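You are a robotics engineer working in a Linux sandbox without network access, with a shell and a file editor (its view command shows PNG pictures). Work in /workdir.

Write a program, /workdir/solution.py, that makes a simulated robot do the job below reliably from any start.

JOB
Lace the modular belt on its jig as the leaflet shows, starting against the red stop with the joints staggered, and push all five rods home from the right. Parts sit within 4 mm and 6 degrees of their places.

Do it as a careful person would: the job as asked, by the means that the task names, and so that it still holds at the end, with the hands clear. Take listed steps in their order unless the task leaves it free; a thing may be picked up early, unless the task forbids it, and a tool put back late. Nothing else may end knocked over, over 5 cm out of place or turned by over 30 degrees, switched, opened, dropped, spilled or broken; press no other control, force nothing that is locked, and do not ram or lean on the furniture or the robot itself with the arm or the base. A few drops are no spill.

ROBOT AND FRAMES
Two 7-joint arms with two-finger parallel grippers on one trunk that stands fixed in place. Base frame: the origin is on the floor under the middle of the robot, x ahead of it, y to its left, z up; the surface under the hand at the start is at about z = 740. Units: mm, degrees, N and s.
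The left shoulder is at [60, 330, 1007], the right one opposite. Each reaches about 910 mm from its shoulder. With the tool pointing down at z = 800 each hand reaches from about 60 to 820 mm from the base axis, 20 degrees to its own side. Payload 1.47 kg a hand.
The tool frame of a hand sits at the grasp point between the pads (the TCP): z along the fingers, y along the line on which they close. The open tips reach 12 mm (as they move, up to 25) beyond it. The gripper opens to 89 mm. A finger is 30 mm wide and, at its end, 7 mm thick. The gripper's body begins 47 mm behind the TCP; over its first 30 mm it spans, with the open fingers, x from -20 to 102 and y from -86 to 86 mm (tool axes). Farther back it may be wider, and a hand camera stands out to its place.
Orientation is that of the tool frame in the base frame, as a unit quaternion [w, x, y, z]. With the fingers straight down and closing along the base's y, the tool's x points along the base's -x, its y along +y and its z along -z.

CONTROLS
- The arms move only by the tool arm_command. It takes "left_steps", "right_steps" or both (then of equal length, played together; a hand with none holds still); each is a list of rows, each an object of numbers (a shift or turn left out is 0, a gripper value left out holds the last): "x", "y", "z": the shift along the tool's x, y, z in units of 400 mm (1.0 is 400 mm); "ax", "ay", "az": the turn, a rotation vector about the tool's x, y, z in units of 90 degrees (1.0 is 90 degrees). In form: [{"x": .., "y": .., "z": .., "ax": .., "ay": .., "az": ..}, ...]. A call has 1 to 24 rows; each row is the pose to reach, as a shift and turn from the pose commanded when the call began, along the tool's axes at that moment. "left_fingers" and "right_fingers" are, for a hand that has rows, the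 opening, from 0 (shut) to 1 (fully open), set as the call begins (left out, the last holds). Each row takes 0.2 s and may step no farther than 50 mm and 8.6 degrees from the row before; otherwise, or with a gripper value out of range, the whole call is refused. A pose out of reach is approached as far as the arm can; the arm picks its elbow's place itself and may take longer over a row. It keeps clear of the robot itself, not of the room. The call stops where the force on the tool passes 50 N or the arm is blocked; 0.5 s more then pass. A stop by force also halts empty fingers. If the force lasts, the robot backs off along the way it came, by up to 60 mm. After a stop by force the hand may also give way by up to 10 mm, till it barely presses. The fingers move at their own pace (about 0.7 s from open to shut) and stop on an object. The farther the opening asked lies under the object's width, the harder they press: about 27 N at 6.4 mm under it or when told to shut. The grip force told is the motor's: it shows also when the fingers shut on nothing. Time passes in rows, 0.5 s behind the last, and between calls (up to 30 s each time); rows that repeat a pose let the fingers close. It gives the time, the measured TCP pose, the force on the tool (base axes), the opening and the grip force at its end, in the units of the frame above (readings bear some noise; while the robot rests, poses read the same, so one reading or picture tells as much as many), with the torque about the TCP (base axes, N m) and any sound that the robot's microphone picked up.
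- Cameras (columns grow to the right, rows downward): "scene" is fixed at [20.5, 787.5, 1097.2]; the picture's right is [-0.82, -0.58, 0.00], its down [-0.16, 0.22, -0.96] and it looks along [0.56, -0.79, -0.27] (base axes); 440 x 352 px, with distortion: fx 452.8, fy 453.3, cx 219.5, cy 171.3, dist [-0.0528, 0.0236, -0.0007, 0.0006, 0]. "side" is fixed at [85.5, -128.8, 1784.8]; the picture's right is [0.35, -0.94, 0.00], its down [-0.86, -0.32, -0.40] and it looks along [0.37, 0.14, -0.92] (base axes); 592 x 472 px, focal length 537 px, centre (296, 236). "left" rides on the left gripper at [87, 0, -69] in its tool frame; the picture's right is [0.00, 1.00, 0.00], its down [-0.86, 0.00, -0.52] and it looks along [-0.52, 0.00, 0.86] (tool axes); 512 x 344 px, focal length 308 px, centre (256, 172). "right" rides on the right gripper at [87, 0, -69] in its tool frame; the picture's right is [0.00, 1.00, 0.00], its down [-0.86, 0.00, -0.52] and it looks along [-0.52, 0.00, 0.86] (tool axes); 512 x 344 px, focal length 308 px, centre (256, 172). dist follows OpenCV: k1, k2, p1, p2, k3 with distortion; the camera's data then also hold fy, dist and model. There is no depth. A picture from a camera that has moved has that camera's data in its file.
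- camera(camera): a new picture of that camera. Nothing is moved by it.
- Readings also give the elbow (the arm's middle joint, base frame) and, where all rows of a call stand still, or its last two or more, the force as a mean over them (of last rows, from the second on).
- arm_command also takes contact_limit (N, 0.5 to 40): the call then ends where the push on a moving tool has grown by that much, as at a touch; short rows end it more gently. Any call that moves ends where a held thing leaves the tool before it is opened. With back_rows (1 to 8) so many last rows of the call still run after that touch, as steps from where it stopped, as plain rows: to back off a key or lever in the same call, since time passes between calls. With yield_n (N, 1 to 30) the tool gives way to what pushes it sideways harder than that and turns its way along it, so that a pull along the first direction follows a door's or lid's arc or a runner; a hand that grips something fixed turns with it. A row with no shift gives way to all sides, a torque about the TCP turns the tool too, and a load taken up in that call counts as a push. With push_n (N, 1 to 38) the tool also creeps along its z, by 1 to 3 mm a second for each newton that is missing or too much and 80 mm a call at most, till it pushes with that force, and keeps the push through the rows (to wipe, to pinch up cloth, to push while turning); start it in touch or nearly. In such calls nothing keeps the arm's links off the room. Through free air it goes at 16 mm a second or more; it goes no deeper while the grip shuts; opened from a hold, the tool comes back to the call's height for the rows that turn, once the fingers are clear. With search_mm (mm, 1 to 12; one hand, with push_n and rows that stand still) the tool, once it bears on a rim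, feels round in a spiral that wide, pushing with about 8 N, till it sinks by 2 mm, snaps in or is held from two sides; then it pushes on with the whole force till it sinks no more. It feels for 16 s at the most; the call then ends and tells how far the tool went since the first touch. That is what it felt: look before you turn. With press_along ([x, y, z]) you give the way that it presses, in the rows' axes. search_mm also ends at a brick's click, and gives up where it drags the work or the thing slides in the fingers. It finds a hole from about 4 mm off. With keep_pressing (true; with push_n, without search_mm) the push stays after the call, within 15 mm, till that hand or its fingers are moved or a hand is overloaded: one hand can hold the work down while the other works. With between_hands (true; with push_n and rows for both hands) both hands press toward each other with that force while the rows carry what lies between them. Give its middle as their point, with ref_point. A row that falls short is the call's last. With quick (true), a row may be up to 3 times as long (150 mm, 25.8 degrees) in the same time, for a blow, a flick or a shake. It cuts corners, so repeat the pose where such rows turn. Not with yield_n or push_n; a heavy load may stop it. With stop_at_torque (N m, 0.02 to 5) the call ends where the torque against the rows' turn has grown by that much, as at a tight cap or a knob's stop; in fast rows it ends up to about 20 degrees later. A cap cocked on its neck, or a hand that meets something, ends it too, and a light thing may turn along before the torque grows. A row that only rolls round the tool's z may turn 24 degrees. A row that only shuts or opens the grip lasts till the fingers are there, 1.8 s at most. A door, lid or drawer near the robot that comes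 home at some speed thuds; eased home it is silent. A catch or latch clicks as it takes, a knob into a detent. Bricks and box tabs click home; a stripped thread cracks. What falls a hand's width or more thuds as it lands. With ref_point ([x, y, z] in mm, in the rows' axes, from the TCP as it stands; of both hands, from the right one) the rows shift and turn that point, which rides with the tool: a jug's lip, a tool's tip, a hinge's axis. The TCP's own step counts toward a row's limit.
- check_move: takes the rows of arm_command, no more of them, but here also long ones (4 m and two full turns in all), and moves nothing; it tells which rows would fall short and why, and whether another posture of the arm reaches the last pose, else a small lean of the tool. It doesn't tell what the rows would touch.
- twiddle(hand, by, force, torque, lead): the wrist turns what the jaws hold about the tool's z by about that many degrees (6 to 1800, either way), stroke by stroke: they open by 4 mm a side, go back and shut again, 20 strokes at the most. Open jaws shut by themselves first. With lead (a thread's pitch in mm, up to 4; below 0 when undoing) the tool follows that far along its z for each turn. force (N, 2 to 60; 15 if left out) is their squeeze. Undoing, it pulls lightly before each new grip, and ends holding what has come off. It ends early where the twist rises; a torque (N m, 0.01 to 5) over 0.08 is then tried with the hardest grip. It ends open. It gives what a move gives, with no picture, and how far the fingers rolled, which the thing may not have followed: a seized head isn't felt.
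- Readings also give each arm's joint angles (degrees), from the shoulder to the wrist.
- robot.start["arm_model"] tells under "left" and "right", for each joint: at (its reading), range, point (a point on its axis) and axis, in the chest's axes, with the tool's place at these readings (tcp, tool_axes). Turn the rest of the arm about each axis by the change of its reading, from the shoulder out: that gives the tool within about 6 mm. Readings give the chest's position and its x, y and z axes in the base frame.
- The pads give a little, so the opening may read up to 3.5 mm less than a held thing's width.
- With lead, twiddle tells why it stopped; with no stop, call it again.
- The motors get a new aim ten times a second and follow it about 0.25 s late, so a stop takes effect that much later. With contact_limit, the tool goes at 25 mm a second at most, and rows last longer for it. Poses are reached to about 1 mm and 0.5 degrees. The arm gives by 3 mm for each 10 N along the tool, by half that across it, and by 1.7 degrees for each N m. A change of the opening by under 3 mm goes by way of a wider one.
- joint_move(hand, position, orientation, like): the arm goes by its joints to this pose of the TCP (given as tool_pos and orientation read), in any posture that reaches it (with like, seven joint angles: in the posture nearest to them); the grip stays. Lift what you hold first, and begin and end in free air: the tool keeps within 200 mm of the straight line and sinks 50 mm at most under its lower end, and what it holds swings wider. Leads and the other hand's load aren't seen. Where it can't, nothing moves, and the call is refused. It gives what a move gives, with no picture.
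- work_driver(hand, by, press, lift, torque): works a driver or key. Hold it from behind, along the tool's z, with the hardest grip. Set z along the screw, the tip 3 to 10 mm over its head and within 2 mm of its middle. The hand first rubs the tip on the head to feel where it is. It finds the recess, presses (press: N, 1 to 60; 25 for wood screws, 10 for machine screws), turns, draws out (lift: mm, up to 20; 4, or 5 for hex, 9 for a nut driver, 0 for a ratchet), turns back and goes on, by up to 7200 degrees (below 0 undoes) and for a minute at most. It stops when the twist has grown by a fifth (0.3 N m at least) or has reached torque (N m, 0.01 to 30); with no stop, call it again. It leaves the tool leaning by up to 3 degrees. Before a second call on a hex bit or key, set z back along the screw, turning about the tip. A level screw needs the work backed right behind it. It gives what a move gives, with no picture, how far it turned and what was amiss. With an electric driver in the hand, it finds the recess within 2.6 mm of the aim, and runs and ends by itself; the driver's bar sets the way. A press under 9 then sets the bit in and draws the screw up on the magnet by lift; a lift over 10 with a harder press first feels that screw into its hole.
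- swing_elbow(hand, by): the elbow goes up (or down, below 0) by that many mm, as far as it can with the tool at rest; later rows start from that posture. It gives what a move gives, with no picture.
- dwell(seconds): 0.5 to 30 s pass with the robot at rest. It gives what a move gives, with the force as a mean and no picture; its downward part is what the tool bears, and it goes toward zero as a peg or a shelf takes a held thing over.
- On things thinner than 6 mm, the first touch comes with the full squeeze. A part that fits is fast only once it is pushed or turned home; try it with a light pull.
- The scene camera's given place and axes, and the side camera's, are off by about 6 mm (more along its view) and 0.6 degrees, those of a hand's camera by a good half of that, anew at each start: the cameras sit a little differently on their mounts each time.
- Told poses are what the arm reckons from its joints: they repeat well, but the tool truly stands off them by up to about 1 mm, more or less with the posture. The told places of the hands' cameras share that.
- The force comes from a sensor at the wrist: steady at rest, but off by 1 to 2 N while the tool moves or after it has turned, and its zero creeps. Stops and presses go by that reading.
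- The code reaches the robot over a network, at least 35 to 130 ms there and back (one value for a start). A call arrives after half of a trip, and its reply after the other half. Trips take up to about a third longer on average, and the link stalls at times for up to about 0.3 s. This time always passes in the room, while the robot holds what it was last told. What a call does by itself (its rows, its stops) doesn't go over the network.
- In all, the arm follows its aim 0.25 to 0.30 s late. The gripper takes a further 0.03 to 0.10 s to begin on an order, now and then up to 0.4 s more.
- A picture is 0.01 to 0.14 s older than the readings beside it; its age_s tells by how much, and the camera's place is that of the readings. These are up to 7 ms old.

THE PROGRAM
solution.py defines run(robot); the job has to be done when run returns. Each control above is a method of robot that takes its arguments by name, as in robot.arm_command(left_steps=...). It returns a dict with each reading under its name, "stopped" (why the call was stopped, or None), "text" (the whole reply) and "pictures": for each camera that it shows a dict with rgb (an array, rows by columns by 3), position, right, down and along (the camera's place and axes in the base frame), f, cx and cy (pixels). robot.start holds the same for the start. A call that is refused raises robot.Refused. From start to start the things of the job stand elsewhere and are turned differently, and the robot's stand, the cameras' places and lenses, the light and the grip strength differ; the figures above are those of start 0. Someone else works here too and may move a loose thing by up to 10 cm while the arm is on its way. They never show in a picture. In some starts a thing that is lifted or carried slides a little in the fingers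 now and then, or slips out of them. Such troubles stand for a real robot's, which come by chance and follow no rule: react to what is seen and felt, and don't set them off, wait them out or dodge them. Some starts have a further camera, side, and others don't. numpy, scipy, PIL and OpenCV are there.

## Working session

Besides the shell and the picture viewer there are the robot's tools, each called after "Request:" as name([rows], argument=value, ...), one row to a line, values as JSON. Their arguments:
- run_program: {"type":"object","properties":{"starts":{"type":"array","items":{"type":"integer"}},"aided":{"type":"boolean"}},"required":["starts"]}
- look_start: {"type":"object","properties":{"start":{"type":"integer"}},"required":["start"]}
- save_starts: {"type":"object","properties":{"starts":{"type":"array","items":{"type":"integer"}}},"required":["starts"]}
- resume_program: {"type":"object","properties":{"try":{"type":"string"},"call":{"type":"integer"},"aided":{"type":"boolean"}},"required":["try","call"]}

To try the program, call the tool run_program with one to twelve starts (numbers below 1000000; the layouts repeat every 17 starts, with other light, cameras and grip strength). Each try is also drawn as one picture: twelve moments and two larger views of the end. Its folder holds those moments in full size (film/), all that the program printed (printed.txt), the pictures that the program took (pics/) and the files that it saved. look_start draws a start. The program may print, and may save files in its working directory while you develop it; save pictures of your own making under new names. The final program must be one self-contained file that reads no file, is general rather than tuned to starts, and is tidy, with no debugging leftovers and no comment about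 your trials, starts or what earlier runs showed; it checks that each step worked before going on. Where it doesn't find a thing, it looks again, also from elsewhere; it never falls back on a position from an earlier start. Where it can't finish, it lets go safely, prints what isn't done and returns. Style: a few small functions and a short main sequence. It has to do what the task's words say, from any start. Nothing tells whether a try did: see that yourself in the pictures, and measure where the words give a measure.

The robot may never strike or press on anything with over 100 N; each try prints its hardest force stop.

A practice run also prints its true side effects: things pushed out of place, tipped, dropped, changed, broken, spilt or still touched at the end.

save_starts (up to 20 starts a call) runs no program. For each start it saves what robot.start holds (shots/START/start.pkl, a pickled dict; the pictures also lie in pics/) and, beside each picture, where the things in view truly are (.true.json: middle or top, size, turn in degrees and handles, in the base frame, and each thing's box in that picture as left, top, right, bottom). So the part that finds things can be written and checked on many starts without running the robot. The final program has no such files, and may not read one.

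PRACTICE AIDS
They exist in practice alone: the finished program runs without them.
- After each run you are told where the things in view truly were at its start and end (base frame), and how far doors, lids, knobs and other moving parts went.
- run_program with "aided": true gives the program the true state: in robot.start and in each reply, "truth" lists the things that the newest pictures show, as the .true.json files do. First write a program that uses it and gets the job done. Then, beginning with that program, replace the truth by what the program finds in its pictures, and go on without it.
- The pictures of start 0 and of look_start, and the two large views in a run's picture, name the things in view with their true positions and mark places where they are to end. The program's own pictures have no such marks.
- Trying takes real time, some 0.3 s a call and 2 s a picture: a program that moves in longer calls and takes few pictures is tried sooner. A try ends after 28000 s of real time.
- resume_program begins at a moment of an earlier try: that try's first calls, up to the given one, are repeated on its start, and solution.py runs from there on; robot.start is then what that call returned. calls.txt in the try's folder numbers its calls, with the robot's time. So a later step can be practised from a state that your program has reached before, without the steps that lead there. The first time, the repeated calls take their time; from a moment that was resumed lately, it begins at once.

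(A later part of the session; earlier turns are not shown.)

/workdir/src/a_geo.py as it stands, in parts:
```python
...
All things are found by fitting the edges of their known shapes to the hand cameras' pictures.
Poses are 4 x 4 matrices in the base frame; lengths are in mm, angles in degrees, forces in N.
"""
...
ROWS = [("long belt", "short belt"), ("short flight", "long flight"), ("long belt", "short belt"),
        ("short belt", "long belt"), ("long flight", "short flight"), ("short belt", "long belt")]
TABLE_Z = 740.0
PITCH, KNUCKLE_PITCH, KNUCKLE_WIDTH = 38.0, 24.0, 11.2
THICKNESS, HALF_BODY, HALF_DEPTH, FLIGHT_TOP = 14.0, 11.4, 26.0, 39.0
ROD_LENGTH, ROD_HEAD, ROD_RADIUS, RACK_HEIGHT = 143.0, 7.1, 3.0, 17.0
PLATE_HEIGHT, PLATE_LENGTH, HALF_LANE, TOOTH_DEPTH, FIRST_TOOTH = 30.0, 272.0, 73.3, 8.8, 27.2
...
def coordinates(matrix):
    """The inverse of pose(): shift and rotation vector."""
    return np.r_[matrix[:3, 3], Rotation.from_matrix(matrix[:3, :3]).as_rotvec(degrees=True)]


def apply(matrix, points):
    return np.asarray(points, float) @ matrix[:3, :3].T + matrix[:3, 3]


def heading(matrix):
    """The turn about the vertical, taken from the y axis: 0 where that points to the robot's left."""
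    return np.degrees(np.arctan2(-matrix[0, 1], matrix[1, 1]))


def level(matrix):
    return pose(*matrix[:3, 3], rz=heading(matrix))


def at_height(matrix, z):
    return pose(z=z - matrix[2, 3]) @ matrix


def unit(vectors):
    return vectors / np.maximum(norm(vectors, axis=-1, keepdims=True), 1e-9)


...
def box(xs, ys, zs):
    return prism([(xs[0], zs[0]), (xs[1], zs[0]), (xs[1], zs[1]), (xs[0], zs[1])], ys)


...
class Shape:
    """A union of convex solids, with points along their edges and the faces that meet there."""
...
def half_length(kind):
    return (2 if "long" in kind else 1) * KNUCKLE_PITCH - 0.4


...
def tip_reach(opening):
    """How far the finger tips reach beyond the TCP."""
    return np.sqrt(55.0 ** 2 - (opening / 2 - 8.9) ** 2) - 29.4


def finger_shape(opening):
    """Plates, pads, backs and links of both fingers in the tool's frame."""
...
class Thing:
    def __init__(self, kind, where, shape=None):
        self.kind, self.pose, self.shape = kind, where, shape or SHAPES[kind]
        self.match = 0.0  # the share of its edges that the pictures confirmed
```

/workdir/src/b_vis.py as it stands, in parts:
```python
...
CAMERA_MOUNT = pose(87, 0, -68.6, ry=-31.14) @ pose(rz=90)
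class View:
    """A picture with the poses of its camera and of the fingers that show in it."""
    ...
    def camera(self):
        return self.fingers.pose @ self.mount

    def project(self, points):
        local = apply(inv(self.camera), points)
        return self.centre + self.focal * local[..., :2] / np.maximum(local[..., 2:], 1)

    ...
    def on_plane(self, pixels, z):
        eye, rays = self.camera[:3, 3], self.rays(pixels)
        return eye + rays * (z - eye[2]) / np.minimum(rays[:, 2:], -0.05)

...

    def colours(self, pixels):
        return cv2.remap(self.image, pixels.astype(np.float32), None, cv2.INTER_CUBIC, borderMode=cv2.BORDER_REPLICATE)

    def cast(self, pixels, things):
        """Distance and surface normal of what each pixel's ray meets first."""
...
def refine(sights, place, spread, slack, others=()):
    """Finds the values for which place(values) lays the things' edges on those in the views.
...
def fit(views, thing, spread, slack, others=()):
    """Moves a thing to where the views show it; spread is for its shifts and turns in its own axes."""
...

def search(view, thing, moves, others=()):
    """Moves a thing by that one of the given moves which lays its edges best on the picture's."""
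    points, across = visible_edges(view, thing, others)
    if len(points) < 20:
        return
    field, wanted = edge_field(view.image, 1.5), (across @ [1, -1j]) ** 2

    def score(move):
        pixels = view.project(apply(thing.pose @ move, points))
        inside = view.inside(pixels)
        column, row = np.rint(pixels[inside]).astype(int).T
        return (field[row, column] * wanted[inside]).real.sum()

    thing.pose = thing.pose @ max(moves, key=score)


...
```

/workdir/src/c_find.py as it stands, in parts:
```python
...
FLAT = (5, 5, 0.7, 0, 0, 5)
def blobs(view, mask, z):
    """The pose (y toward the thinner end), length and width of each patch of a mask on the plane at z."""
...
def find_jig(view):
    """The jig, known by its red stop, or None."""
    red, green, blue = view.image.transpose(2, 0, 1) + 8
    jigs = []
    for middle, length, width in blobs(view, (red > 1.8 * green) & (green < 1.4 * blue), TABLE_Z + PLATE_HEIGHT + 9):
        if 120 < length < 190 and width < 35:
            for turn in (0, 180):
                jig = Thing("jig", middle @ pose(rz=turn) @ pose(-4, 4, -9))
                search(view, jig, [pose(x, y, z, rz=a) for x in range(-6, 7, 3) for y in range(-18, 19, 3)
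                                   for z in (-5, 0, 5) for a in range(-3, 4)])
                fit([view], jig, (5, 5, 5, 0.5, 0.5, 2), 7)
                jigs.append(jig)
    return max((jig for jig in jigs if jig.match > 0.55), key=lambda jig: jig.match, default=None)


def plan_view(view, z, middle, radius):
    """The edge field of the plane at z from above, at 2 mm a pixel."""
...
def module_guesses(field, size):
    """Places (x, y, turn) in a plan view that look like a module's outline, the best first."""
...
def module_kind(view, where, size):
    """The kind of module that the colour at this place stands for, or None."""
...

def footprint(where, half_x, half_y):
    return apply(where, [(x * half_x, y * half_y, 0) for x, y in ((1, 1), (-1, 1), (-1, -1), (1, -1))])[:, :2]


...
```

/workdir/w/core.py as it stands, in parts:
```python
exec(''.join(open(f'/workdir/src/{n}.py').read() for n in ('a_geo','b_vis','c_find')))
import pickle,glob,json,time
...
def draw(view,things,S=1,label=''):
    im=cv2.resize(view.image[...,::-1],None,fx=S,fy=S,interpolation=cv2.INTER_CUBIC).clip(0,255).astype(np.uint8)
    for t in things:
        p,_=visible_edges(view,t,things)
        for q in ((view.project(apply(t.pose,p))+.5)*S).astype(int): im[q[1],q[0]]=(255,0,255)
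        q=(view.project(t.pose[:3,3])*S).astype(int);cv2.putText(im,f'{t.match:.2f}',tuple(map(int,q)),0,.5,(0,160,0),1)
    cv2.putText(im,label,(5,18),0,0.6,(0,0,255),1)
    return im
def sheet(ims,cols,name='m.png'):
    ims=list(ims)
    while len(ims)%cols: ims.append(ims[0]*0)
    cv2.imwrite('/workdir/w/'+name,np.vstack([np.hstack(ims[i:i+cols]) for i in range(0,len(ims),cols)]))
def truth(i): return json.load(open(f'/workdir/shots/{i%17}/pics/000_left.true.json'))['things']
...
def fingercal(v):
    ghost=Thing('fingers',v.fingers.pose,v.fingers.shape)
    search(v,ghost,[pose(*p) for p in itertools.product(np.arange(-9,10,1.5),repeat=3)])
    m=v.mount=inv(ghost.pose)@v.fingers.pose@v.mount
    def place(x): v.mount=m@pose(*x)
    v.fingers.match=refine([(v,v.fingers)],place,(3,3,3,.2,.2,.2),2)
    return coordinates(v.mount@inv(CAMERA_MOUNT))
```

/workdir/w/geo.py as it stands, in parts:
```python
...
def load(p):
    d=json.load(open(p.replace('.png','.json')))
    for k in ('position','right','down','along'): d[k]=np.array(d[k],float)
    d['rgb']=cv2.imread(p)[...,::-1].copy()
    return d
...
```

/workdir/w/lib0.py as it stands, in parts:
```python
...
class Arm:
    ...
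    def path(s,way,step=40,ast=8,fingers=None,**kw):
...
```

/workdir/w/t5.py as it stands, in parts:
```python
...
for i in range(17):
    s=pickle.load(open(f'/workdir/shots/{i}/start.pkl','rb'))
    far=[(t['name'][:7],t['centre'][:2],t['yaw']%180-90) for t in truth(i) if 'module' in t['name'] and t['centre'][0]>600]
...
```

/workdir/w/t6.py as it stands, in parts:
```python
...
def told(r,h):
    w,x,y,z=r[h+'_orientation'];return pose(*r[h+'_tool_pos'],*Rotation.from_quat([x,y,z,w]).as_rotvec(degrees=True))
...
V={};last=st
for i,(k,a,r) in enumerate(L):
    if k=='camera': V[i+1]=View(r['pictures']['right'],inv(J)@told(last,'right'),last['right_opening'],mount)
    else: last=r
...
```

```bash
cd /workdir/src; mkdir -p old; cp *.py old/
python3 - <<'E'
import re
s=open('b_vis.py').read()
s=s.replace('''def search(view, thing, moves, others=()):''','''def track(view, thing, spread, slack, others=(), least=0.55):
    """Like fit(), but leaves the thing where it was unless the view confirms it; returns whether it did."""
    before = thing.pose
    if fit([view], thing, spread, slack, others) < least:
        thing.pose = before
    return thing.match >= least


def search(view, thing, moves, others=()):''')
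s=s.replace('''    def colours(self, pixels):''','''    def shows(self, points):
        """Whether all the points are in the picture and not behind the fingers."""
        pixels = self.project(points)
        return self.inside(pixels).all() and self.cast(pixels, [self.fingers])[0].min() > 1e3

    def colours(self, pixels):''')
open('b_vis.py','w').write(s)

s=open('a_geo.py').read()
s=s.replace('''def unit(vectors):''','''def apart(a, b):
    return norm((a - b)[:3, 3])


def unit(vectors):''')
s=s.replace('''Poses are 4 x 4 matrices in the base frame; lengths''','''Poses are 4 x 4 matrices in the jig's frame; lengths''')
open('a_geo.py','w').write(s)

s=open('c_find.py').read()
s=s.replace('TABLE_Z + PLATE_HEIGHT + 9','9')
s=s[:s.index('def footprint')]+'''def footprint(thing, margin=0.0):
    """The corners of a box around a thing, at its mean height."""
    low, high = thing.shape.points.min(0) - margin, thing.shape.points.max(0) + margin
    corners = (low[0], low[1]), (high[0], low[1]), (high[0], high[1]), (low[0], high[1])
    return apply(thing.pose, [(x, y, (low[2] + high[2]) / 2) for x, y in corners])


def overlap(a, b):
    outlines = [footprint(thing, 0 if thing.kind == "rod" else -10)[:, :2].astype(np.float32) for thing in (a, b)]
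    return cv2.intersectConvexConvex(*outlines)[0] > 0


def find_modules(view, z, middle, radius, others=()):
    """The modules that lie flat at height z within radius of middle."""
    field, guesses = plan_view(view, z + THICKNESS, middle, radius), []
    for size in ("long", "short"):
        for x, y, turn in module_guesses(field, size):
            where = pose(middle[0] - radius + x, middle[1] - radius + y, z, rz=turn)
            kind = module_kind(view, where, size)
            if kind and not any(other.match > 0.8 and overlap(Thing(kind, where), other) for other in guesses):
                guesses.append(Thing(kind, where))
                fit([view], guesses[-1], FLAT, 3, others)
    found = []
    for module in sorted(guesses, key=lambda m: (0.6 - m.match) * half_length(m.kind)):
        if module.match > 0.68 and not any(overlap(module, other) for other in found):
            found.append(module)
    return [module for module in found if view.shows(footprint(module))]


def rod_between(view, ends, slope):
    """The pose of a rod of this slope whose head and tip are seen in the directions of two points."""
    eye = view.camera[:3, 3]
    head, tip = unit(ends - eye)
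    spans = np.geomspace(0.3, 3, 999)[:, None] * tip - head
    span = spans[abs(unit(spans)[:, 2] - np.sin(np.radians(slope))).argmin()]
    end = eye + head * (ROD_HEAD + ROD_LENGTH + 2) / norm(span)
    return pose(*end, rz=np.degrees(np.arctan2(-span[0], span[1]))) @ pose(rx=slope) @ pose(y=ROD_HEAD + 1)


def orange(colours):
    red, green, blue = np.moveaxis(colours, -1, 0) + 8
    return (red > 1.6 * green) & (green > 1.25 * blue)


def find_rods(view):
    """The loose rods that show in their whole length."""
    red, rods = view.image[..., 0], []
    for middle, length, width in blobs(view, orange(view.image) & (red > 0.6 * np.percentile(red, 80)), -15):
        ends = apply(middle, [(0, -length / 2, 0), (0, length / 2, 0)])
        if 100 < length < 220 and width < 20 and view.shows(ends + unit(ends - ends[::-1]) * 3):
            guesses = []
            for slope, way in itertools.product((0, 10, -10, 20, -20), (1, -1)):
                if not any(guess.match > 0.85 for guess in guesses):
                    guesses.append(Thing("rod", rod_between(view, ends[::way], slope)))
                    fit([view], guesses[-1], (4, 4, 4, 1, 0, 3), 3)
            rods.append(max(guesses, key=lambda guess: guess.match))
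    return [rod for rod in rods if rod.match > 0.6]
'''
open('c_find.py','w').write(s)
E
cat > d_hand.py <<'E'


# ---------------------------------------------------------------- the hands

LEFT, RIGHT = 1, -1
WIDE_OPEN = 89.0
CLEAR_HEIGHT = 75.0  # of the TCP; the finger tips then pass over the flights
WORK_SPACE = pose(620, 0, TABLE_Z + PLATE_HEIGHT)  # stands in for the jig's frame while the jig is sought


def tool_pose(where, turn, opening):
    """The tool pointing down, with the middle of its finger tips at the given pose."""
    return where @ pose(z=tip_reach(opening), rz=turn) @ pose(ry=180)


def nearest_on_path(path, point):
    places = []
    for start, end in zip(path, path[1:]):
        change, offset = coordinates(inv(start) @ end), coordinates(inv(start) @ point)
        places.append(start @ pose(*change * np.clip(offset @ change / (change @ change + 1e-9), 0, 1)))
    return min(places, key=lambda place: norm(coordinates(inv(place) @ point)))


class Hand:
    def __init__(self, robot, side):
        self.robot, self.side, self.name = robot, side, "left" if side == LEFT else "right"
        self.mount = CAMERA_MOUNT
        self.base = inv(WORK_SPACE)  # the base frame, as this hand's camera finds it from the jig
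        self.read(robot.start)
        self.aim = self.told  # the commanded pose, from which the robot counts the next rows

    @property
    def pose(self):
        return self.base @ self.told

    def read(self, reply):
        w, x, y, z = reply[self.name + "_orientation"]
        self.told = pose(*reply[self.name + "_tool_pos"], *Rotation.from_quat([x, y, z, w]).as_rotvec(degrees=True))
        self.opening = reply[self.name + "_opening"]

    def command(self, rows, **options):
        """Sends poses in the base frame as one call; returns whether it ran to its end."""
        steps = [coordinates(inv(self.aim) @ row) / [400, 400, 400, 90, 90, 90] for row in rows]
        options[self.name + "_steps"] = [dict(zip(("x", "y", "z", "ax", "ay", "az"), map(float, s))) for s in steps]
        reply = self.robot.arm_command(**options)
        self.read(reply)
        aim = nearest_on_path([self.aim, *rows], self.told) if reply["stopped"] else rows[-1]
        miss = coordinates(inv(aim) @ self.told)
        astray = norm(miss) > 7 + options.get("contact_limit", 0)
        self.aim = self.told if astray else aim @ pose(*miss.clip(-1, 1) * [0.2, 0.2, 0.2, 0.05, 0.05, 0.05])
        return not (astray or reply["stopped"])

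    def move(self, *targets, step=40, **options):
        """Goes through the targets in straight lines, step mm a row; returns whether nothing stopped it."""
        rows = [self.aim]
        for target in targets:
            change = coordinates(inv(self.base @ rows[-1]) @ target)
            count = int(max(norm(change[:3]) / step, norm(change[3:]) / 8.3)) + 1
            rows += [rows[-1] @ pose(*change * (k + 1) / count) for k in range(count)]
        rows.append(rows[-1])
        return all(self.command(rows[i:i + 24], **options) for i in range(1, len(rows), 24))

    def feel(self, *targets, step=5, force=5):
        """Goes slowly through the targets till it touches something; returns how far it is from the last."""
        self.move(*targets, step=step, contact_limit=force)
        return apart(self.pose, targets[-1])

    def turn_of(self, tool):
        """The heading of a tool pose, counted within the range of this wrist."""
        return ((heading(tool) * self.side + 30) % 360 - 30) * self.side

    def travel(self, target, opening=None, height=CLEAR_HEIGHT, via=()):
        """Goes up, across by way of some (x, y) and down to the target, rolling the wrist on its way."""
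        up, over = (at_height(end, max(height, end[2, 3])) for end in (self.pose, target))
        corners = [np.r_[corner, height] for corner in via] or [(up + over)[:3, 3] / 2]
        lengths = np.cumsum(norm(np.diff([up[:3, 3], *corners, over[:3, 3]], axis=0), axis=1) + 1)
        turns = np.interp(lengths, (0, lengths[-1]), (self.turn_of(up), self.turn_of(over)))
        between = [pose(*corner, rz=turn) @ pose(ry=180) for corner, turn in zip(corners, turns)]
        return self.move(up, *between, over, target, **self.fingers(opening))

    def fingers(self, opening):
        return {} if opening is None else {self.name + "_fingers": opening / WIDE_OPEN}

    def grip(self, opening):
        self.command([self.aim] * 2, **self.fingers(opening))

    def holds(self, width):
        return abs(self.opening - width) < 3

    def park(self):
        rest = tool_pose(pose(-120, 290 * self.side, 150), 90 * self.side, WIDE_OPEN)
        if apart(self.pose, rest) > 60:
            self.travel(rest)

    def look(self):
        return View(self.robot.camera(camera=self.name)["pictures"][self.name], self.pose, self.opening, self.mount)
E
cat > e_cal.py <<'E'


# ---------------------------------------------------------------- the bench

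class Trouble(Exception):
    """The job cannot be carried on."""


def sight_jig(hand):
    """Looks about till the jig shows; returns the view and the jig. The fingers tell how the camera sits."""
    for x, y, z in ((-115, -45, 125), (-115, -45, 190), (-40, -45, 190), (-190, -45, 190), (-115, 80, 220)):
        hand.travel(tool_pose(pose(x, y * hand.side, z), 90 * hand.side, WIDE_OPEN), WIDE_OPEN)
        view = hand.look()
        fingers = Thing("fingers", view.fingers.pose, view.fingers.shape)
        search(view, fingers, [pose(*shift) for shift in itertools.product(np.arange(-10.5, 11, 1.5), repeat=3)])
        view.mount = inv(fingers.pose) @ view.camera
        jig = find_jig(view)
        if jig:
            return view, jig
    raise Trouble("the jig is nowhere to be seen")


def calibrate(hand):
    """Finds how the camera sits on the hand and where the jig stands, from two views."""
    first, jig = sight_jig(hand)
    start = jig.pose = level(jig.pose)
    mount = hand.mount = first.mount
    hand.travel(tool_pose(start @ pose(-110, 0, 95), 180, WIDE_OPEN))
    second = hand.look()

    def place(values):
        hand.mount = first.mount = second.mount = mount @ pose(*values[:6])
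        jig.pose = start @ pose(*values[6:9], rz=values[9])
        second.fingers.pose = hand.pose @ pose(*values[10:])

    sights = [(view, thing) for view in (first, second) for thing in (jig, view.fingers)]
    if refine(sights, place, (3, 3, 3, 0.4, 0.4, 0.4, 3, 3, 3, 1, 0.4, 0.4, 0.4, 0.04, 0.04, 0.04), 3) < 0.45:
        raise Trouble("the pictures of the jig disagree")
    hand.base = inv(jig.pose) @ hand.base


class Bench:
    """The hands, and what is known of the things."""

    def __init__(self, robot):
        self.hands = {side: Hand(robot, side) for side in (LEFT, RIGHT)}
        self.jig = Thing("jig", pose())
        self.loose, self.belt, self.rods = [], [], []

    @property
    def built(self):
        return [self.jig, *self.belt, *self.rods]

    def use(self, side):
        """The hand of that side, with the other one out of its way."""
        self.hands[-side].park()
        return self.hands[side]

    def look_at_jig(self, hand, *things):
        """A close view, set right by what it shows of the jig."""
        view, jig = hand.look(), Thing("jig", pose())
        if track(view, jig, (0.3, 0.3, 0.3, 0, 0, 0), 2, [*self.belt[-6:], *things], 0.5):
            hand.base = inv(jig.pose) @ hand.base
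            view.fingers.pose = hand.pose
        return view

    def note(self, view, radius):
        """Takes note of the loose things in a view, and returns them."""
        found = find_rods(view)
        middle = view.on_plane(view.centre[None], -PLATE_HEIGHT)[0]
        found += [module for module in find_modules(view, -PLATE_HEIGHT, middle, radius, [self.jig])
                  if not overlap(module, self.jig)]
        if abs(middle[1]) < HALF_LANE + 30:
            found += [module for module in find_modules(view, 0, (-PLATE_LENGTH / 2, 0), 170, [self.jig])
                      if overlap(module, self.jig) and not any(overlap(module, laid) for laid in self.belt)]
        self.loose = found + [old for old in self.loose if not any(overlap(old, new) for new in found)]
        return found
E
cat > f_job.py <<'E'


# ---------------------------------------------------------------- fetching things

MODULE_WIDTH, ROD_WIDTH = 2 * HALF_DEPTH, 2 * ROD_RADIUS
LOOKOUTS = [(-110, 140, 200), (-110, 290, 200), (-150, -25, 130), (10, 110, 160), (-230, 130, 160),
            (-20, 290, 160), (-230, 290, 160), (-110, 420, 200)]


def grasp(hand, thing, shift=0.0):
    """The tool's pose for lifting a thing: across a rod's shaft, or across a module's knuckles."""
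    if thing.kind == "rod":
        tips = thing.pose @ pose(0, 68 + shift, -5)
        floor = 0 if abs(tips[1, 3]) < HALF_LANE else -PLATE_HEIGHT
        return tool_pose(at_height(tips, max(tips[2, 3], floor + 0.3)), -90, ROD_WIDTH)
    turn = 90 * hand.side + 180 * (abs(heading(thing.pose)) > 90)
    return tool_pose(thing.pose @ pose(0, shift, 2), turn, MODULE_WIDTH)


def width_of(thing):
    return ROD_WIDTH if thing.kind == "rod" else MODULE_WIDTH


def approach(bench, kind, goal):
    """Brings an open hand over the loose thing of this kind that is nearest to goal; returns both."""
    sides = (RIGHT, LEFT) if kind == "rod" else (LEFT, RIGHT)
    lookouts = itertools.product(LOOKOUTS, sides)
    for _ in range(3 * len(LOOKOUTS)):
        known = [thing for thing in bench.loose if thing.kind == kind]
        if known:
            thing = min(known, key=lambda thing: apart(thing.pose, goal))
            bench.loose.remove(thing)
            hand = bench.use(RIGHT if kind == "rod" or thing.pose[1, 3] < -HALF_LANE else LEFT)
            hand.travel(pose(z=75) @ grasp(hand, thing), width_of(thing) + 10)
            for seen in bench.note(hand.look(), 130):
                if seen.kind == kind and apart(seen.pose, thing.pose) < 20:
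                    return hand, seen
        else:
            for (x, y, z), side in itertools.islice(lookouts, 1):
                hand = bench.use(side)
                hand.travel(tool_pose(pose(x, y * side, z), 90 * side, WIDE_OPEN), WIDE_OPEN)
                bench.note(hand.look(), 280)
    raise Trouble(f"no {kind} is to be seen")


def clearance(points, things):
    """About how far the points keep from the things."""
    return min((apply(inv(thing.pose), points) @ normals.T - offsets).max(1).min()
               for thing in things for normals, offsets in thing.shape.planes)


def pick(bench, hand, thing, shift):
    """Grips a thing near that far from its middle, where the fingers have room; returns whether it holds."""
    opening = width_of(thing) + 10
    around = [other for other in bench.loose + bench.belt if 0 < apart(other.pose, thing.pose) < 170] + [bench.jig]
    points = finger_shape(opening).points[::2]

    def merit(option):
        return min(clearance(apply(grasp(hand, thing, option), points), around), 4) - 0.05 * abs(option - shift)

    tool = grasp(hand, thing, max(range(-12, 13, 3), key=merit))
    hand.move(pose(z=32) @ tool)
    if hand.feel(tool) < 4:
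        hand.grip(0)
        if hand.holds(width_of(thing)):
            return True
        hand.grip(opening)
    hand.move(pose(z=50) @ hand.pose)
    return False


def carry(bench, hand, thing, target, height, via=()):
    """Carries a thing to the target, and sees how it now lies in the fingers; returns whether it is still held."""
    hold = inv(hand.pose) @ thing.pose
    for _ in range(2):
        arrived = hand.travel(target @ inv(hold), height=height, via=via)
        thing.pose = hand.pose @ hold
        if not arrived:
            hand.grip(0)
        if not hand.holds(width_of(thing)):
            thing.pose = at_height(level(thing.pose), 0 if overlap(thing, bench.jig) else -PLATE_HEIGHT)
            hand.move(at_height(hand.pose, CLEAR_HEIGHT))
            return False
        if arrived:
            break
    view = bench.look_at_jig(hand, thing)
    if not track(view, thing, (1, 3, 2, 3, 0.5, 1), 3, bench.built, 0.75):
        pivot = inv(thing.pose) @ hand.pose @ pose(z=tip_reach(hand.opening) - 5)
        search(view, thing, [pivot @ pose(x, 0, z, ry=tilt) @ inv(pivot)
                             for x in range(-20, 21, 2) for z in (-4, 0, 4) for tilt in range(-30, 31, 3)])
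        fit([view], thing, (1, 3, 2, 3, 0.5, 1), 3, bench.built)
    return True


# ---------------------------------------------------------------- laying modules

FIRST_ROW, BELT_SHIFT = 26.3, 0.8
KNUCKLE_OPENING = 17.0


def module_place(row, side):
    y = 3 * KNUCKLE_PITCH - 0.4 - half_length(ROWS[row][side == RIGHT])
    return pose(-FIRST_ROW - PITCH * row, side * y + BELT_SHIFT)


def knuckle_grasp(where):
    """The tool's pose for holding a module by one of its rear knuckles."""
    return tool_pose(where @ pose(-29, -KNUCKLE_PITCH / 4, 5.3), 180, KNUCKLE_WIDTH)


def set_down(bench, hand, module):
    """Carries a module past the belt and sets it on the plate behind its place; returns whether that worked."""
    (x, y), (start_x, start_y) = module.place[:2, 3], module.pose[:2, 3]
    spot = pose(max(x - MODULE_WIDTH, 12 - PLATE_LENGTH), y - BELT_SHIFT - 2.5 * np.sign(y))
    beside = np.sign(start_y) * (HALF_LANE + 60)
    via = [(start_x, max(start_y, beside, key=abs)), (spot[0, 3], beside)] if start_x > spot[0, 3] + 15 else []
    if abs(heading(module.pose)) > 90:
        module.pose = module.pose @ pose(rz=180)
    if not carry(bench, hand, module, pose(z=17) @ spot, 45, via):
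        return False
    shift = spot @ inv(level(module.pose))
    hand.feel(at_height(shift @ hand.pose, hand.pose[2, 3] - 3), pose(z=-1.5) @ shift @ hand.pose, force=3)
    hand.grip(MODULE_WIDTH + 8)
    hand.move(at_height(hand.pose, CLEAR_HEIGHT))
    module.pose = spot
    return True


def take_by_knuckle(bench, hand, module):
    """Grips the module on the plate by a rear knuckle; returns whether it holds."""
    hand.travel(pose(z=16) @ knuckle_grasp(module.pose), KNUCKLE_OPENING)
    for _ in range(3):
        if not track(bench.look_at_jig(hand, module), module, FLAT, 4, bench.built, 0.62):
            break
        tool = knuckle_grasp(module.pose)
        if hand.feel(pose(z=11) @ tool, tool, step=4, force=4) < 2.5:
            hand.grip(0)
            if hand.holds(KNUCKLE_WIDTH):
                return True
            hand.grip(KNUCKLE_OPENING)
        hand.move(pose(z=16) @ tool)
    hand.move(at_height(hand.pose, CLEAR_HEIGHT))
    return False


def offset(module, x):
    """How far the point at x on a module's middle line is ahead of its place, and to the left of it."""
    return apply(inv(module.place) @ module.pose, (x, 0, THICKNESS / 2))[:2] - (x, 0)


def sideways_aims(module, neighbours):
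    """The offsets at which a module has most play as its knuckles enter, and at which it is to stay."""
    ahead = [offset(other, -PITCH / 2)[1] for other in neighbours if other.place[0, 3] > module.place[0, 3]]
    beside = [offset(other, 0)[1] for other in neighbours if other.place[0, 3] == module.place[0, 3]]
    entry = (max(ahead) + min(ahead + beside)) / 2 if ahead else sum(beside)
    return entry, beside[0] if beside else 0.7 * entry


def slide_in(bench, hand, module):
    """Slides the held module along the plate into its place; returns whether it got there."""
    neighbours = [other for other in bench.belt[-3:] if other.place[0, 3] - module.place[0, 3] < 1.5 * PITCH and
                  abs(other.place - module.place)[1, 3] < half_length(other.kind) + half_length(module.kind) + 2]
    height, hold = hand.pose[2, 3] + 0.6, inv(knuckle_grasp(pose()))
    # A right module passes a tooth of the jig with its outer side, then its neighbour with its inner one.
    run_up = [(-31, 1.5), (-26, -2), (-20, -2)] if module.place[1, 3] < 0 else [(-30, 0), (-20, 0)]

    def slide(spots):
        module.pose = hand.pose @ hold
        home = hand.pose[:2, 3] - offset(module, PITCH / 2)
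        hand.feel(*[pose(*home + spot, height, rx=180) for spot in spots], step=4)
        module.pose = hand.pose @ hold

    slide(run_up)
    for attempt, dither in enumerate((0, 0, 0, 0.4, -0.4, 0, 0.8, -0.8, 0.3, -0.3, 0, 0)):
        view = bench.look_at_jig(hand, module)
        for thing in (*neighbours, module):
            track(view, thing, (2, 1, 0.5, 0.2, 0.2, 1), 2.5, [*bench.built, module])
        hold = inv(hand.pose) @ module.pose
        (x, y), (entry, stay) = offset(module, 0), sideways_aims(module, neighbours)
        if x > -1.2 - 0.1 * attempt and abs(y - stay) < 0.3 + 0.1 * attempt:
            return True
        way = run_up + [(-17.5, entry + dither), (-11, entry + dither), (-6, stay), (0.5, stay)]
        slide([spot for spot in way if spot[0] > min(x - 6, -7)])
    return False


def lay_module(bench, row, side):
    kind, place = ROWS[row][side == RIGHT], module_place(row, side)
    for shift in (0, 0, 9, -9, 0, 6, -6, 0):
        hand, module = approach(bench, kind, place @ pose(-MODULE_WIDTH))
        module.place = place
        if pick(bench, hand, module, shift) and set_down(bench, hand, module) and take_by_knuckle(bench, hand, module):
            seated = slide_in(bench, hand, module)
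            hand.grip(KNUCKLE_OPENING - 1)
            hand.move(pose(z=12) @ hand.pose, at_height(hand.pose, CLEAR_HEIGHT), step=20)
            if not seated:
                raise Trouble(f"the {kind} does not go into its place")
            bench.loose.remove(module)
            bench.belt.append(module)
            return
    raise Trouble(f"the {kind} could not be brought to the jig")


# ---------------------------------------------------------------- lacing

def rod_place(bench):
    """Where the rod belongs that joins the last two rows."""
    x = np.mean([apply(bench.belt[index].pose, (way * PITCH / 2, 0, 0))[0] for index, way in ((-1, 1), (-3, -1))])
    return pose(x, BELT_SHIFT + 0.4 - 3 * KNUCKLE_PITCH, THICKNESS / 2)


def thread(bench, hand, rod):
    """Leads the held rod a third of its length into the knuckles; returns whether it went in."""
    low = footprint(rod)[:, 1].max() < -HALF_LANE and abs(heading(rod.pose)) < 30
    if not carry(bench, hand, rod, rod.place @ pose(0, -ROD_LENGTH - 8, 15), 45 if low else CLEAR_HEIGHT):
        return False
    hold = inv(hand.pose) @ rod.pose
    depth = -inv(hold)[1, 3] - 30
    for x, z in ((0, 0), (0, 2), (0, -2), (2, 0), (-2, 0)):
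        before, inside = (rod.place @ pose(x, y, z) @ inv(hold) for y in (-ROD_LENGTH - 6, depth))
        if hand.feel(before, inside, force=8) < 8:
            hand.grip(ROD_WIDTH + 12)
            rod.pose = hand.pose @ hold
            return True
    hand.move(before)
    return False


def push_home(bench, hand, rod):
    """Pushes the rod's head with the shut fingers till it stops; returns whether it is seen to be home."""
    def behind_head(y):
        return tool_pose(rod.place @ pose(0, y - ROD_HEAD - 16, -5), -90, 0)

    out = (rod.pose - rod.place)[1, 3]
    hand.move(behind_head(out - 10))
    hand.grip(0)
    for force in (6, 12, 20):
        hand.feel(behind_head(-4), behind_head(force), force=force)
        if (hand.pose - behind_head(0))[1, 3] > -1.5:
            break
    hand.move(pose(y=-5) @ hand.pose, at_height(pose(y=-5) @ hand.pose, CLEAR_HEIGHT))
    rod.pose = rod.place
    view = bench.look_at_jig(hand, rod)
    for module in bench.belt[-4:]:
        track(view, module, (2, 1, 0.3, 0, 0, 1), 2.5, bench.built)
    return head_is_home(view, rod)


def head_is_home(view, rod):
    head, beyond = view.project(apply(rod.place, [(0, 1 - ROD_HEAD, 5), (0, -2.5 - ROD_HEAD, 5)]))
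    across = np.outer(np.arange(-5, 6), (1, 0))
    seen = orange(view.colours(np.array([head + across, beyond + across]))).any(1)
    return seen[0] and not seen[1]


def lace(bench):
    place = rod_place(bench)
    for shift in (0, 0, 9, -9, 0, 6, -6, 0):
        hand, rod = approach(bench, "rod", place)
        rod.place = place
        if pick(bench, hand, rod, shift) and thread(bench, hand, rod):
            if not push_home(bench, hand, rod):
                raise Trouble("the rod does not go home")
            bench.loose.remove(rod)
            bench.rods.append(rod)
            return
    raise Trouble("no rod could be threaded")


def run(robot):
    bench = Bench(robot)
    try:
        for side in (RIGHT, LEFT):
            calibrate(bench.use(side))
        for row in range(len(ROWS)):
            for side in (LEFT, RIGHT):
                lay_module(bench, row, side)
            if row > 0:
                lace(bench)
    except (Trouble, robot.Refused) as trouble:
        print(f"Not done: {trouble}; {len(bench.belt)} of 12 modules are laid, {len(bench.rods)} of 5 rods are home.")
    for hand in bench.hands.values():
        hand.park()
E
python3 - <<'E'
s=open('a_geo.py').read()
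s=s.replace('''        self.match = 0.0  # the share of its edges that the pictures confirmed
''','''        self.match = 0.0  # the share of its edges that the pictures confirmed
        self.place = None  # the pose in which it is to end
''')
open('a_geo.py','w').write(s)
E
cat > dev.py <<'E'


import pickle, time, traceback, sys
np.set_printoptions(precision=2, suppress=True, linewidth=200)
DEV = []
TRACE = globals().get('TRACE') or open('trace.txt', 'w')
def say(*a):
    print(*[round(float(x), 2) if isinstance(x, float) else x for x in a], file=TRACE, flush=True)
def show(t):
    return f'{t.kind} {coordinates(t.pose)} m{t.match:.2f}'
class Spy:
    def __init__(s, robot):
        s.r = robot; s.start = robot.start; s.Refused = robot.Refused; s.n = 0
    def __getattr__(s, k):
        def f(**a):
            r = getattr(s.r, k)(**a); s.n += 1
            DEV.append((k, a, r))
            g = sys._getframe(1)
            while g.f_code.co_name in ('command', 'move', '<genexpr>', 'feel', 'travel', 'grip', 'look', 'look_at_jig', 'w', 'slide'): g = g.f_back
            if k != 'camera':
                h = a.get('hand') or ('left' if 'left_steps' in a else 'right')
                extra = [l[:110] for l in r['text'].split('\n') if not l.startswith(('left', 'right', 'chest', 'time'))]
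                say(f'  #{s.n}', g.f_code.co_name, r.get('time'), h[0], r.get(h + '_tool_pos'), 'F', r.get(h + '_force'), 'o', r.get(h + '_opening'), *extra)
            else:
                say(f'  #{s.n}', g.f_code.co_name, 'camera', a['camera'])
            return r
        return f
def wrap(name, after):
    f = globals()[name]
    def w(*a, **k):
        r = f(*a, **k); after(r, *a); return r
    globals()[name] = w
wrap('track', lambda r, v, t, *a: say('    track', show(t), r))
wrap('calibrate', lambda r, h: say('CAL', h.name, coordinates(inv(h.base)), coordinates(inv(CAMERA_MOUNT) @ h.mount)))
wrap('approach', lambda r, *a: say('APPROACH', r[0].name, show(r[1])))
wrap('find_modules', lambda r, *a: say('    found', [f'{t.kind} {t.pose[:3, 3].round()} {t.match:.2f}' for t in r]))
wrap('find_rods', lambda r, *a: r and say('    rods', [show(t) for t in r]))
wrap('sideways_aims', lambda r, m, n: say('  AIMS at', offset(m, 0), 'front', offset(m, 19), 'aims', np.array(r), [offset(o, -19) for o in n]))
for _n in ('pick', 'carry', 'set_down', 'take_by_knuckle', 'slide_in', 'thread', 'push_home'):
    wrap(_n, lambda r, b, h, t, *a, _n=_n: say(_n.upper(), r, show(t)))
_run = run
def run(robot):
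    t0 = time.time()
    try:
        _run(Spy(robot))
    finally:
        say('real', time.time() - t0, time.ctime(t0))
        if not globals().get('REPLAY'): pickle.dump((robot.start, DEV), open('log.pkl', 'wb'))
E
cat > build.sh <<'E'
#!/bin/sh
cd /workdir/src; cat a_geo.py b_vis.py c_find.py d_hand.py e_cal.py f_job.py $@ > ../solution.py; python3 -m py_compile ../solution.py; rm -rf ../__pycache__; wc -l ../solution.py
E
chmod +x build.sh; ./build.sh dev.py
cd ../w; sed -i "s/('a_geo','b_vis','c_find')/('a_geo','b_vis','c_find','d_hand','e_cal','f_job')/" core.py
cat > t7.py <<'E'
src=open('t6.py').read();exec(src[:src.index('v=V[66]')])
t=time.time()
for r in find_rods(V[38]): print(coordinates(r.pose),r.match)
print(time.time()-t)
rod=Thing('rod',pose(-46.8,-70.8,7));rod.place=rod.pose
for n in (64,66):
  for dy in (-4,-3,-2,-1,0,1,2,3): rod.place=pose(-46.8,-70.8+dy,7);print(n,dy,head_is_home(V[n],rod),end='; ')
print()
# clearances in all layouts
Jt=pose(637.5,-19.5,770)
class H: pass
for i in range(17):
    T=[Thing(' '.join(t['name'].split()[:2]),inv(Jt)@pose(*t['centre'][:2],740,rz=(t['yaw'])%180-90)) for t in truth(i) if 'module' in t['name']]
    rods=[Thing('rod',inv(Jt)@pose(x,-388,757)) for x in range(466,627,40)]
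    rack=Thing('rack',inv(Jt),Shape([box((446,646),(-372,-262),(740,760))]))
    out=[]
    for m in T:
        h=H();h.side=1 if m.pose[1,3]>0 else -1
        P=finger_shape(62).points[::2]
        c=[clearance(apply(grasp(h,m,s),P),[o for o in T+rods if o is not m]+[Thing('jig',pose())]) for s in (0,-12,12)]
        k=clearance(apply(grasp(h,m,0),P),[rack])
        if c[0]<6 or k<6: out.append(f'{m.kind} {m.pose[:2,3]} {np.array(c)} rack {k:.1f}')
    print(i,len(T),out)
E
python3 t7.py
```

```text
991 ../solution.py
0.009172677993774414
64 -4 False; 64 -3 False; 64 -2 False; 64 -1 False; 64 0 False; 64 1 False; 64 2 False; 64 3 False; 66 -4 False; 66 -3 False; 66 -2 False; 66 -1 False; 66 0 True; 66 1 True; 66 2 True; 66 3 False; 
0 12 ['short belt [-221.5 -391.5] [ 5.33 15.88  1.35] rack 26.9']
1 12 []
2 12 ['short belt [-236.5 -377.5] [15.07 10.81 19.34] rack 4.7']
3 12 []
4 12 ['short belt [-167.5 -112.5] [-0.43  6.81 -4.59] rack 90.6']
5 12 ['long flight [54.5 96.5] [ 0.01 -0.8   7.1 ] rack 322.9']
6 12 []
7 12 ['long flight [ 10.5 136.5] [ 4.42  0.01 12.96] rack 331.3']
8 12 ['long belt [-91.5 136.5] [ 5.19 10.04  5.03] rack 356.2', 'long belt [-167.5  306.5] [2.34 1.75 2.93] rack 532.0', 'long flight [-96.5 302.5] [2.4  1.61 2.8 ] rack 526.0']
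9 12 ['short flight [-256.5  344.5] [2.83 2.09 6.09] rack 566.1']
10 12 []
11 12 []
12 12 ['long belt [-84.5 158.5] [2.63 1.53 5.1 ] rack 381.1']
13 12 ['short belt [-235.5 -340.5] [15.81 13.62 16.02] rack -1.1']
14 12 ['short belt [-236.5 -367.5] [14.36 11.48 17.24] rack 2.2', 'long flight [ 35.5 112.5] [ 0.01 -5.61  5.78] rack 322.2']
15 12 []
16 12 ['short belt [-241.5 -327.5] [21.2  19.34 23.06] rack 4.3', 'short belt [-147.5 -140.5] [5.17 5.43 9.34] rack 82.1', 'short belt [-260.5  137.5] [3.67 2.02 5.89] rack 355.3', 'long belt [-187.5  141.5] [3.7  1.92 5.92] rack 365.0']
```

```bash
cd /workdir/w; cat > t8.py <<'E'
src=open('t6.py').read();exec(src[:src.index('v=V[66]')])
view=V[38];red=view.image[...,0]
for middle, length, width in blobs(view, orange(view.image) & (red > 0.6 * np.percentile(red, 80)), -15):
    ends = apply(middle, [(0, -length / 2, 0), (0, length / 2, 0)])
    print(coordinates(middle),length,width,view.shows(ends + unit(ends - ends[::-1]) * 3),view.project(ends))
im=draw(view,[],3)
for z in (-30,-15):
  for x in range(-200,21,20):
    for y in range(-360,-230,20):
        q=((view.project(np.array([x,y,z]))+.5)*3).astype(int);cv2.circle(im,tuple(map(int,q)),2,(255,0,0) if z==-30 else (0,255,0),-1)
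sheet([im],1)
E
python3 t8.py
```

```text
[ -90.95 -303.69  -15.      0.      0.     -0.31] 153.31561279296875 7.948750019073486 False [[260.97 226.02]
 [263.31  10.  ]]
[-131.56 -303.64  -15.      0.      0.     -0.35] 153.67755126953125 8.301924705505371 False [[210.28 226.03]
 [188.85  10.  ]]
[-173.56 -303.58  -15.      0.      0.      0.54] 153.9984130859375 9.177599906921387 False [[159.62 226.01]
 [109.94  10.05]]
[ -12.37 -304.07  -15.      0.      0.      0.44] 154.1476593017578 9.334037780761719 False [[360.67 227.01]
 [406.92   9.02]]
[ -51.42 -304.01  -15.      0.      0.      0.32] 154.4769744873047 8.309211730957031 False [[311.44 227.  ]
 [334.77   9.02]]
```

View /workdir/w/m.png

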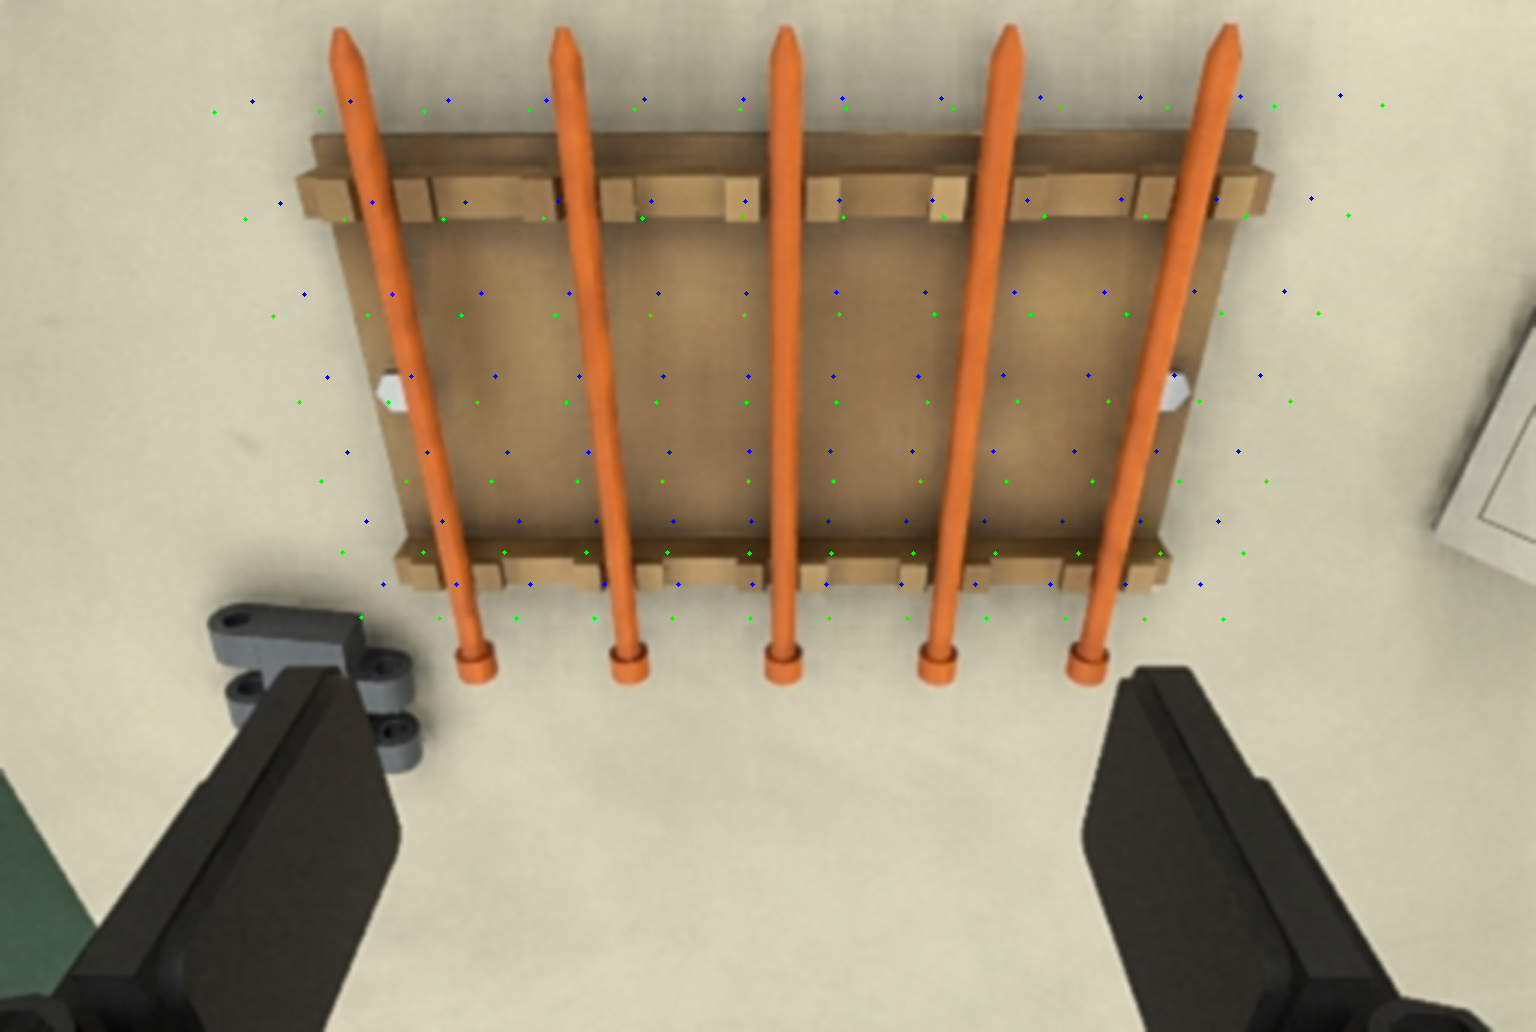

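```bash
cd /workdir/src; sed -i 's/hand.travel(pose(z=75) @ grasp(hand, thing), width_of/hand.travel(pose(z=75) @ grasp(hand, thing) @ pose(15), width_of/' f_job.py; sed -i 's/unit(ends - ends\[::-1\]) \* 3)/unit(ends - ends[::-1]) * 2)/' c_find.py; cd ../w; cat > t9.py <<'E'
src=open('t6.py').read();exec(src[:src.index('v=V[66]')])
t=time.time()
for r in find_rods(V[38]): print(coordinates(r.pose),r.match)
print(time.time()-t)
for i in range(17):
    s=pickle.load(open(f'/workdir/shots/{i}/start.pkl','rb'))
    v=View(s['pictures']['right'],inv(J)@told(s,'right'),s['right_opening'],CAMERA_MOUNT);fingercal(v)
    t=time.time();print(i,[f'{coordinates(r.pose)[[0,1,2,3,5]].round()} {r.match:.2f}' for r in find_rods(v)],round(time.time()-t,1))
E
python3 t9.py
```

```text
[ -91.7  -369.18  -13.1    -0.42    0.     -0.11] 0.9014084507042254
[-131.75 -369.04  -12.9    -0.09    0.     -0.03] 0.9550561797752809
[-171.75 -368.91  -12.69   -0.07   -0.      0.02] 0.9331476323119777
[ -12.72 -369.18  -12.94    0.09    0.     -0.08] 0.8440111420612814
[ -51.54 -369.16  -13.01   -0.25   -0.     -0.14] 0.8398876404494382
0.5865495204925537
0 ['[  -1. -234.  -39.    1.  174.] 0.84', '[ -51. -368.  -15.   -0.   -0.] 0.79', '[ -93. -365.   -8.  -10.   -2.] 0.69', '[-132. -368.  -14.    0.    0.] 0.97'] 0.5
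1 ['[  -2. -378.  -26.   -0.   -2.] 0.80', '[ -10. -256.  -73.    4.  164.] 0.87', '[ -78. -385.  -36.  -10.   -6.] 0.89', '[-122. -382.  -33.  -10.   -5.] 0.92', '[-164. -383.  -34.  -10.   -4.] 0.90'] 0.7
2 ['[  -4. -376.  -26.   -0.   -1.] 0.85', '[ -41. -378.  -30.  -20.  -13.] 0.86', '[ -80. -383.  -36.  -10.   -6.] 0.88', '[-105. -254.  -77.    2.  169.] 0.82', '[-165. -382.  -35.  -10.   -3.] 0.85'] 0.7
3 ['[ -20. -363.   -2.    9.    8.] 0.81', '[ -38. -379.  -30.  -10.   -8.] 0.89', '[ -84. -374.  -23.   -0.   -1.] 0.89', '[-129. -370.  -16.   -0.   -0.] 0.87', '[-167. -374.  -23.   -0.   -0.] 0.89'] 0.5
4 ['[ -18. -244.   -0.   -1. -173.] 0.74', '[ -42. -376.  -27.    0.   -0.] 0.70', '[ -77. -239.  -40.    1.  174.] 0.71', '[-139. -361.   11.  -19.   -7.] 0.67', '[-169. -373.  -22.   -0.   -0.] 0.79'] 0.8
5 ['[ -11. -369.  -17.  -20.  -18.] 0.82', '[ -48. -370.  -19.  -20.  -15.] 0.85', '[ -81. -378.  -33.  -10.   -6.] 0.88', '[-126. -375.  -27.   -0.   -0.] 0.89', '[-166. -377.  -30.  -10.   -4.] 0.89'] 0.8
6 ['[   4. -382.  -35.    0.   -1.] 0.86', '[ -40. -380.  -31.   -0.   -1.] 0.86', '[ -83. -379.  -30.   -0.   -1.] 0.86', '[-126. -378.  -28.   -0.   -1.] 0.86', '[-165. -381.  -33.  -10.   -4.] 0.84'] 0.3
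7 ['[   3. -382.  -26.  -10.  -10.] 0.86', '[ -63. -358.    6.    9.    7.] 0.85', '[ -65. -247.  -49.    1.  172.] 0.86', '[-122. -382.  -28.  -10.   -5.] 0.73', '[-164. -382.  -29.  -10.   -4.] 0.89'] 0.6
8 ['[  12. -241.  -45.    4.  162.] 0.84', '[ -24. -241.  -55.    1.  172.] 0.78', '[-103. -361.    4.   20.   12.] 0.82', '[-125. -373.  -29.  -10.   -5.] 0.84', '[-167. -374.  -28.  -10.   -4.] 0.84'] 1.0
9 ['[ -12. -368.  -15.   10.    9.] 0.77', '[ -67. -359.    7.   19.   15.] 0.72', '[ -88. -371.  -19.  -10.   -7.] 0.69', '[-133. -367.  -11.   10.    5.] 0.78', '[-171. -369.  -15.  -10.   -4.] 0.87'] 1.2
10 ['[  -9. -371.  -20.  -20.  -17.] 0.82', '[ -40. -378.  -33.    0.   -0.] 0.87', '[ -83. -377.  -32.  -10.   -6.] 0.83', '[-125. -377.  -31.   -0.   -0.] 0.86', '[-169. -374.  -25.   -0.   -0.] 0.87'] 0.6
11 ['[ -70. -356.   16.   21.   17.] 0.76', '[ -94. -364.   -4.  -20.  -15.] 0.88', '[-142. -356.   13.   19.   11.] 0.74', '[-164. -373.  -24.    0.   -0.] 0.86'] 1.0
12 ['[ -17. -364.   -6.   10.    7.] 0.87', '[ -83. -340.   33.   19.   14.] 0.83', '[ -87. -371.  -20.  -20.  -12.] 0.86', '[-136. -363.   -4.   10.    5.] 0.77', '[-165. -379.  -30.  -10.   -3.] 0.82'] 1.1
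13 ['[ -10. -370.  -22.   19.    8.] 0.73', '[ -49. -370.  -25.   10.    3.] 0.71', '[ -92. -369.  -16.    1.    0.] 0.94'] 0.3
14 ['[ -37. -236.   20.   -1. -173.] 0.62', '[ -29. -241.  -46.    1.  173.] 0.83', '[ -98. -365.   -5.    9.    6.] 0.68', '[-135. -367.   -9.   10.    5.] 0.79', '[-171. -371.  -17.   -0.    0.] 0.89'] 0.9
15 ['[  37. -251.  -80.    4.  163.] 0.79', '[ -32. -383.  -38.  -10.   -8.] 0.71', '[ -91. -366.   -9.   10.    6.] 0.77', '[-130. -366.   -9.   11.    5.] 0.78', '[-165. -375.  -25.    0.   -0.] 0.88'] 0.8
16 ['[ -19. -366.   -4.   19.   14.] 0.77', '[ -58. -365.   -3.   19.   11.] 0.69', '[ -87. -237.  -24.   -0.  180.] 0.78', '[-132. -370.  -15.    0.   -0.] 0.83', '[-172. -369.  -14.    0.   -0.] 0.96'] 1.2
```

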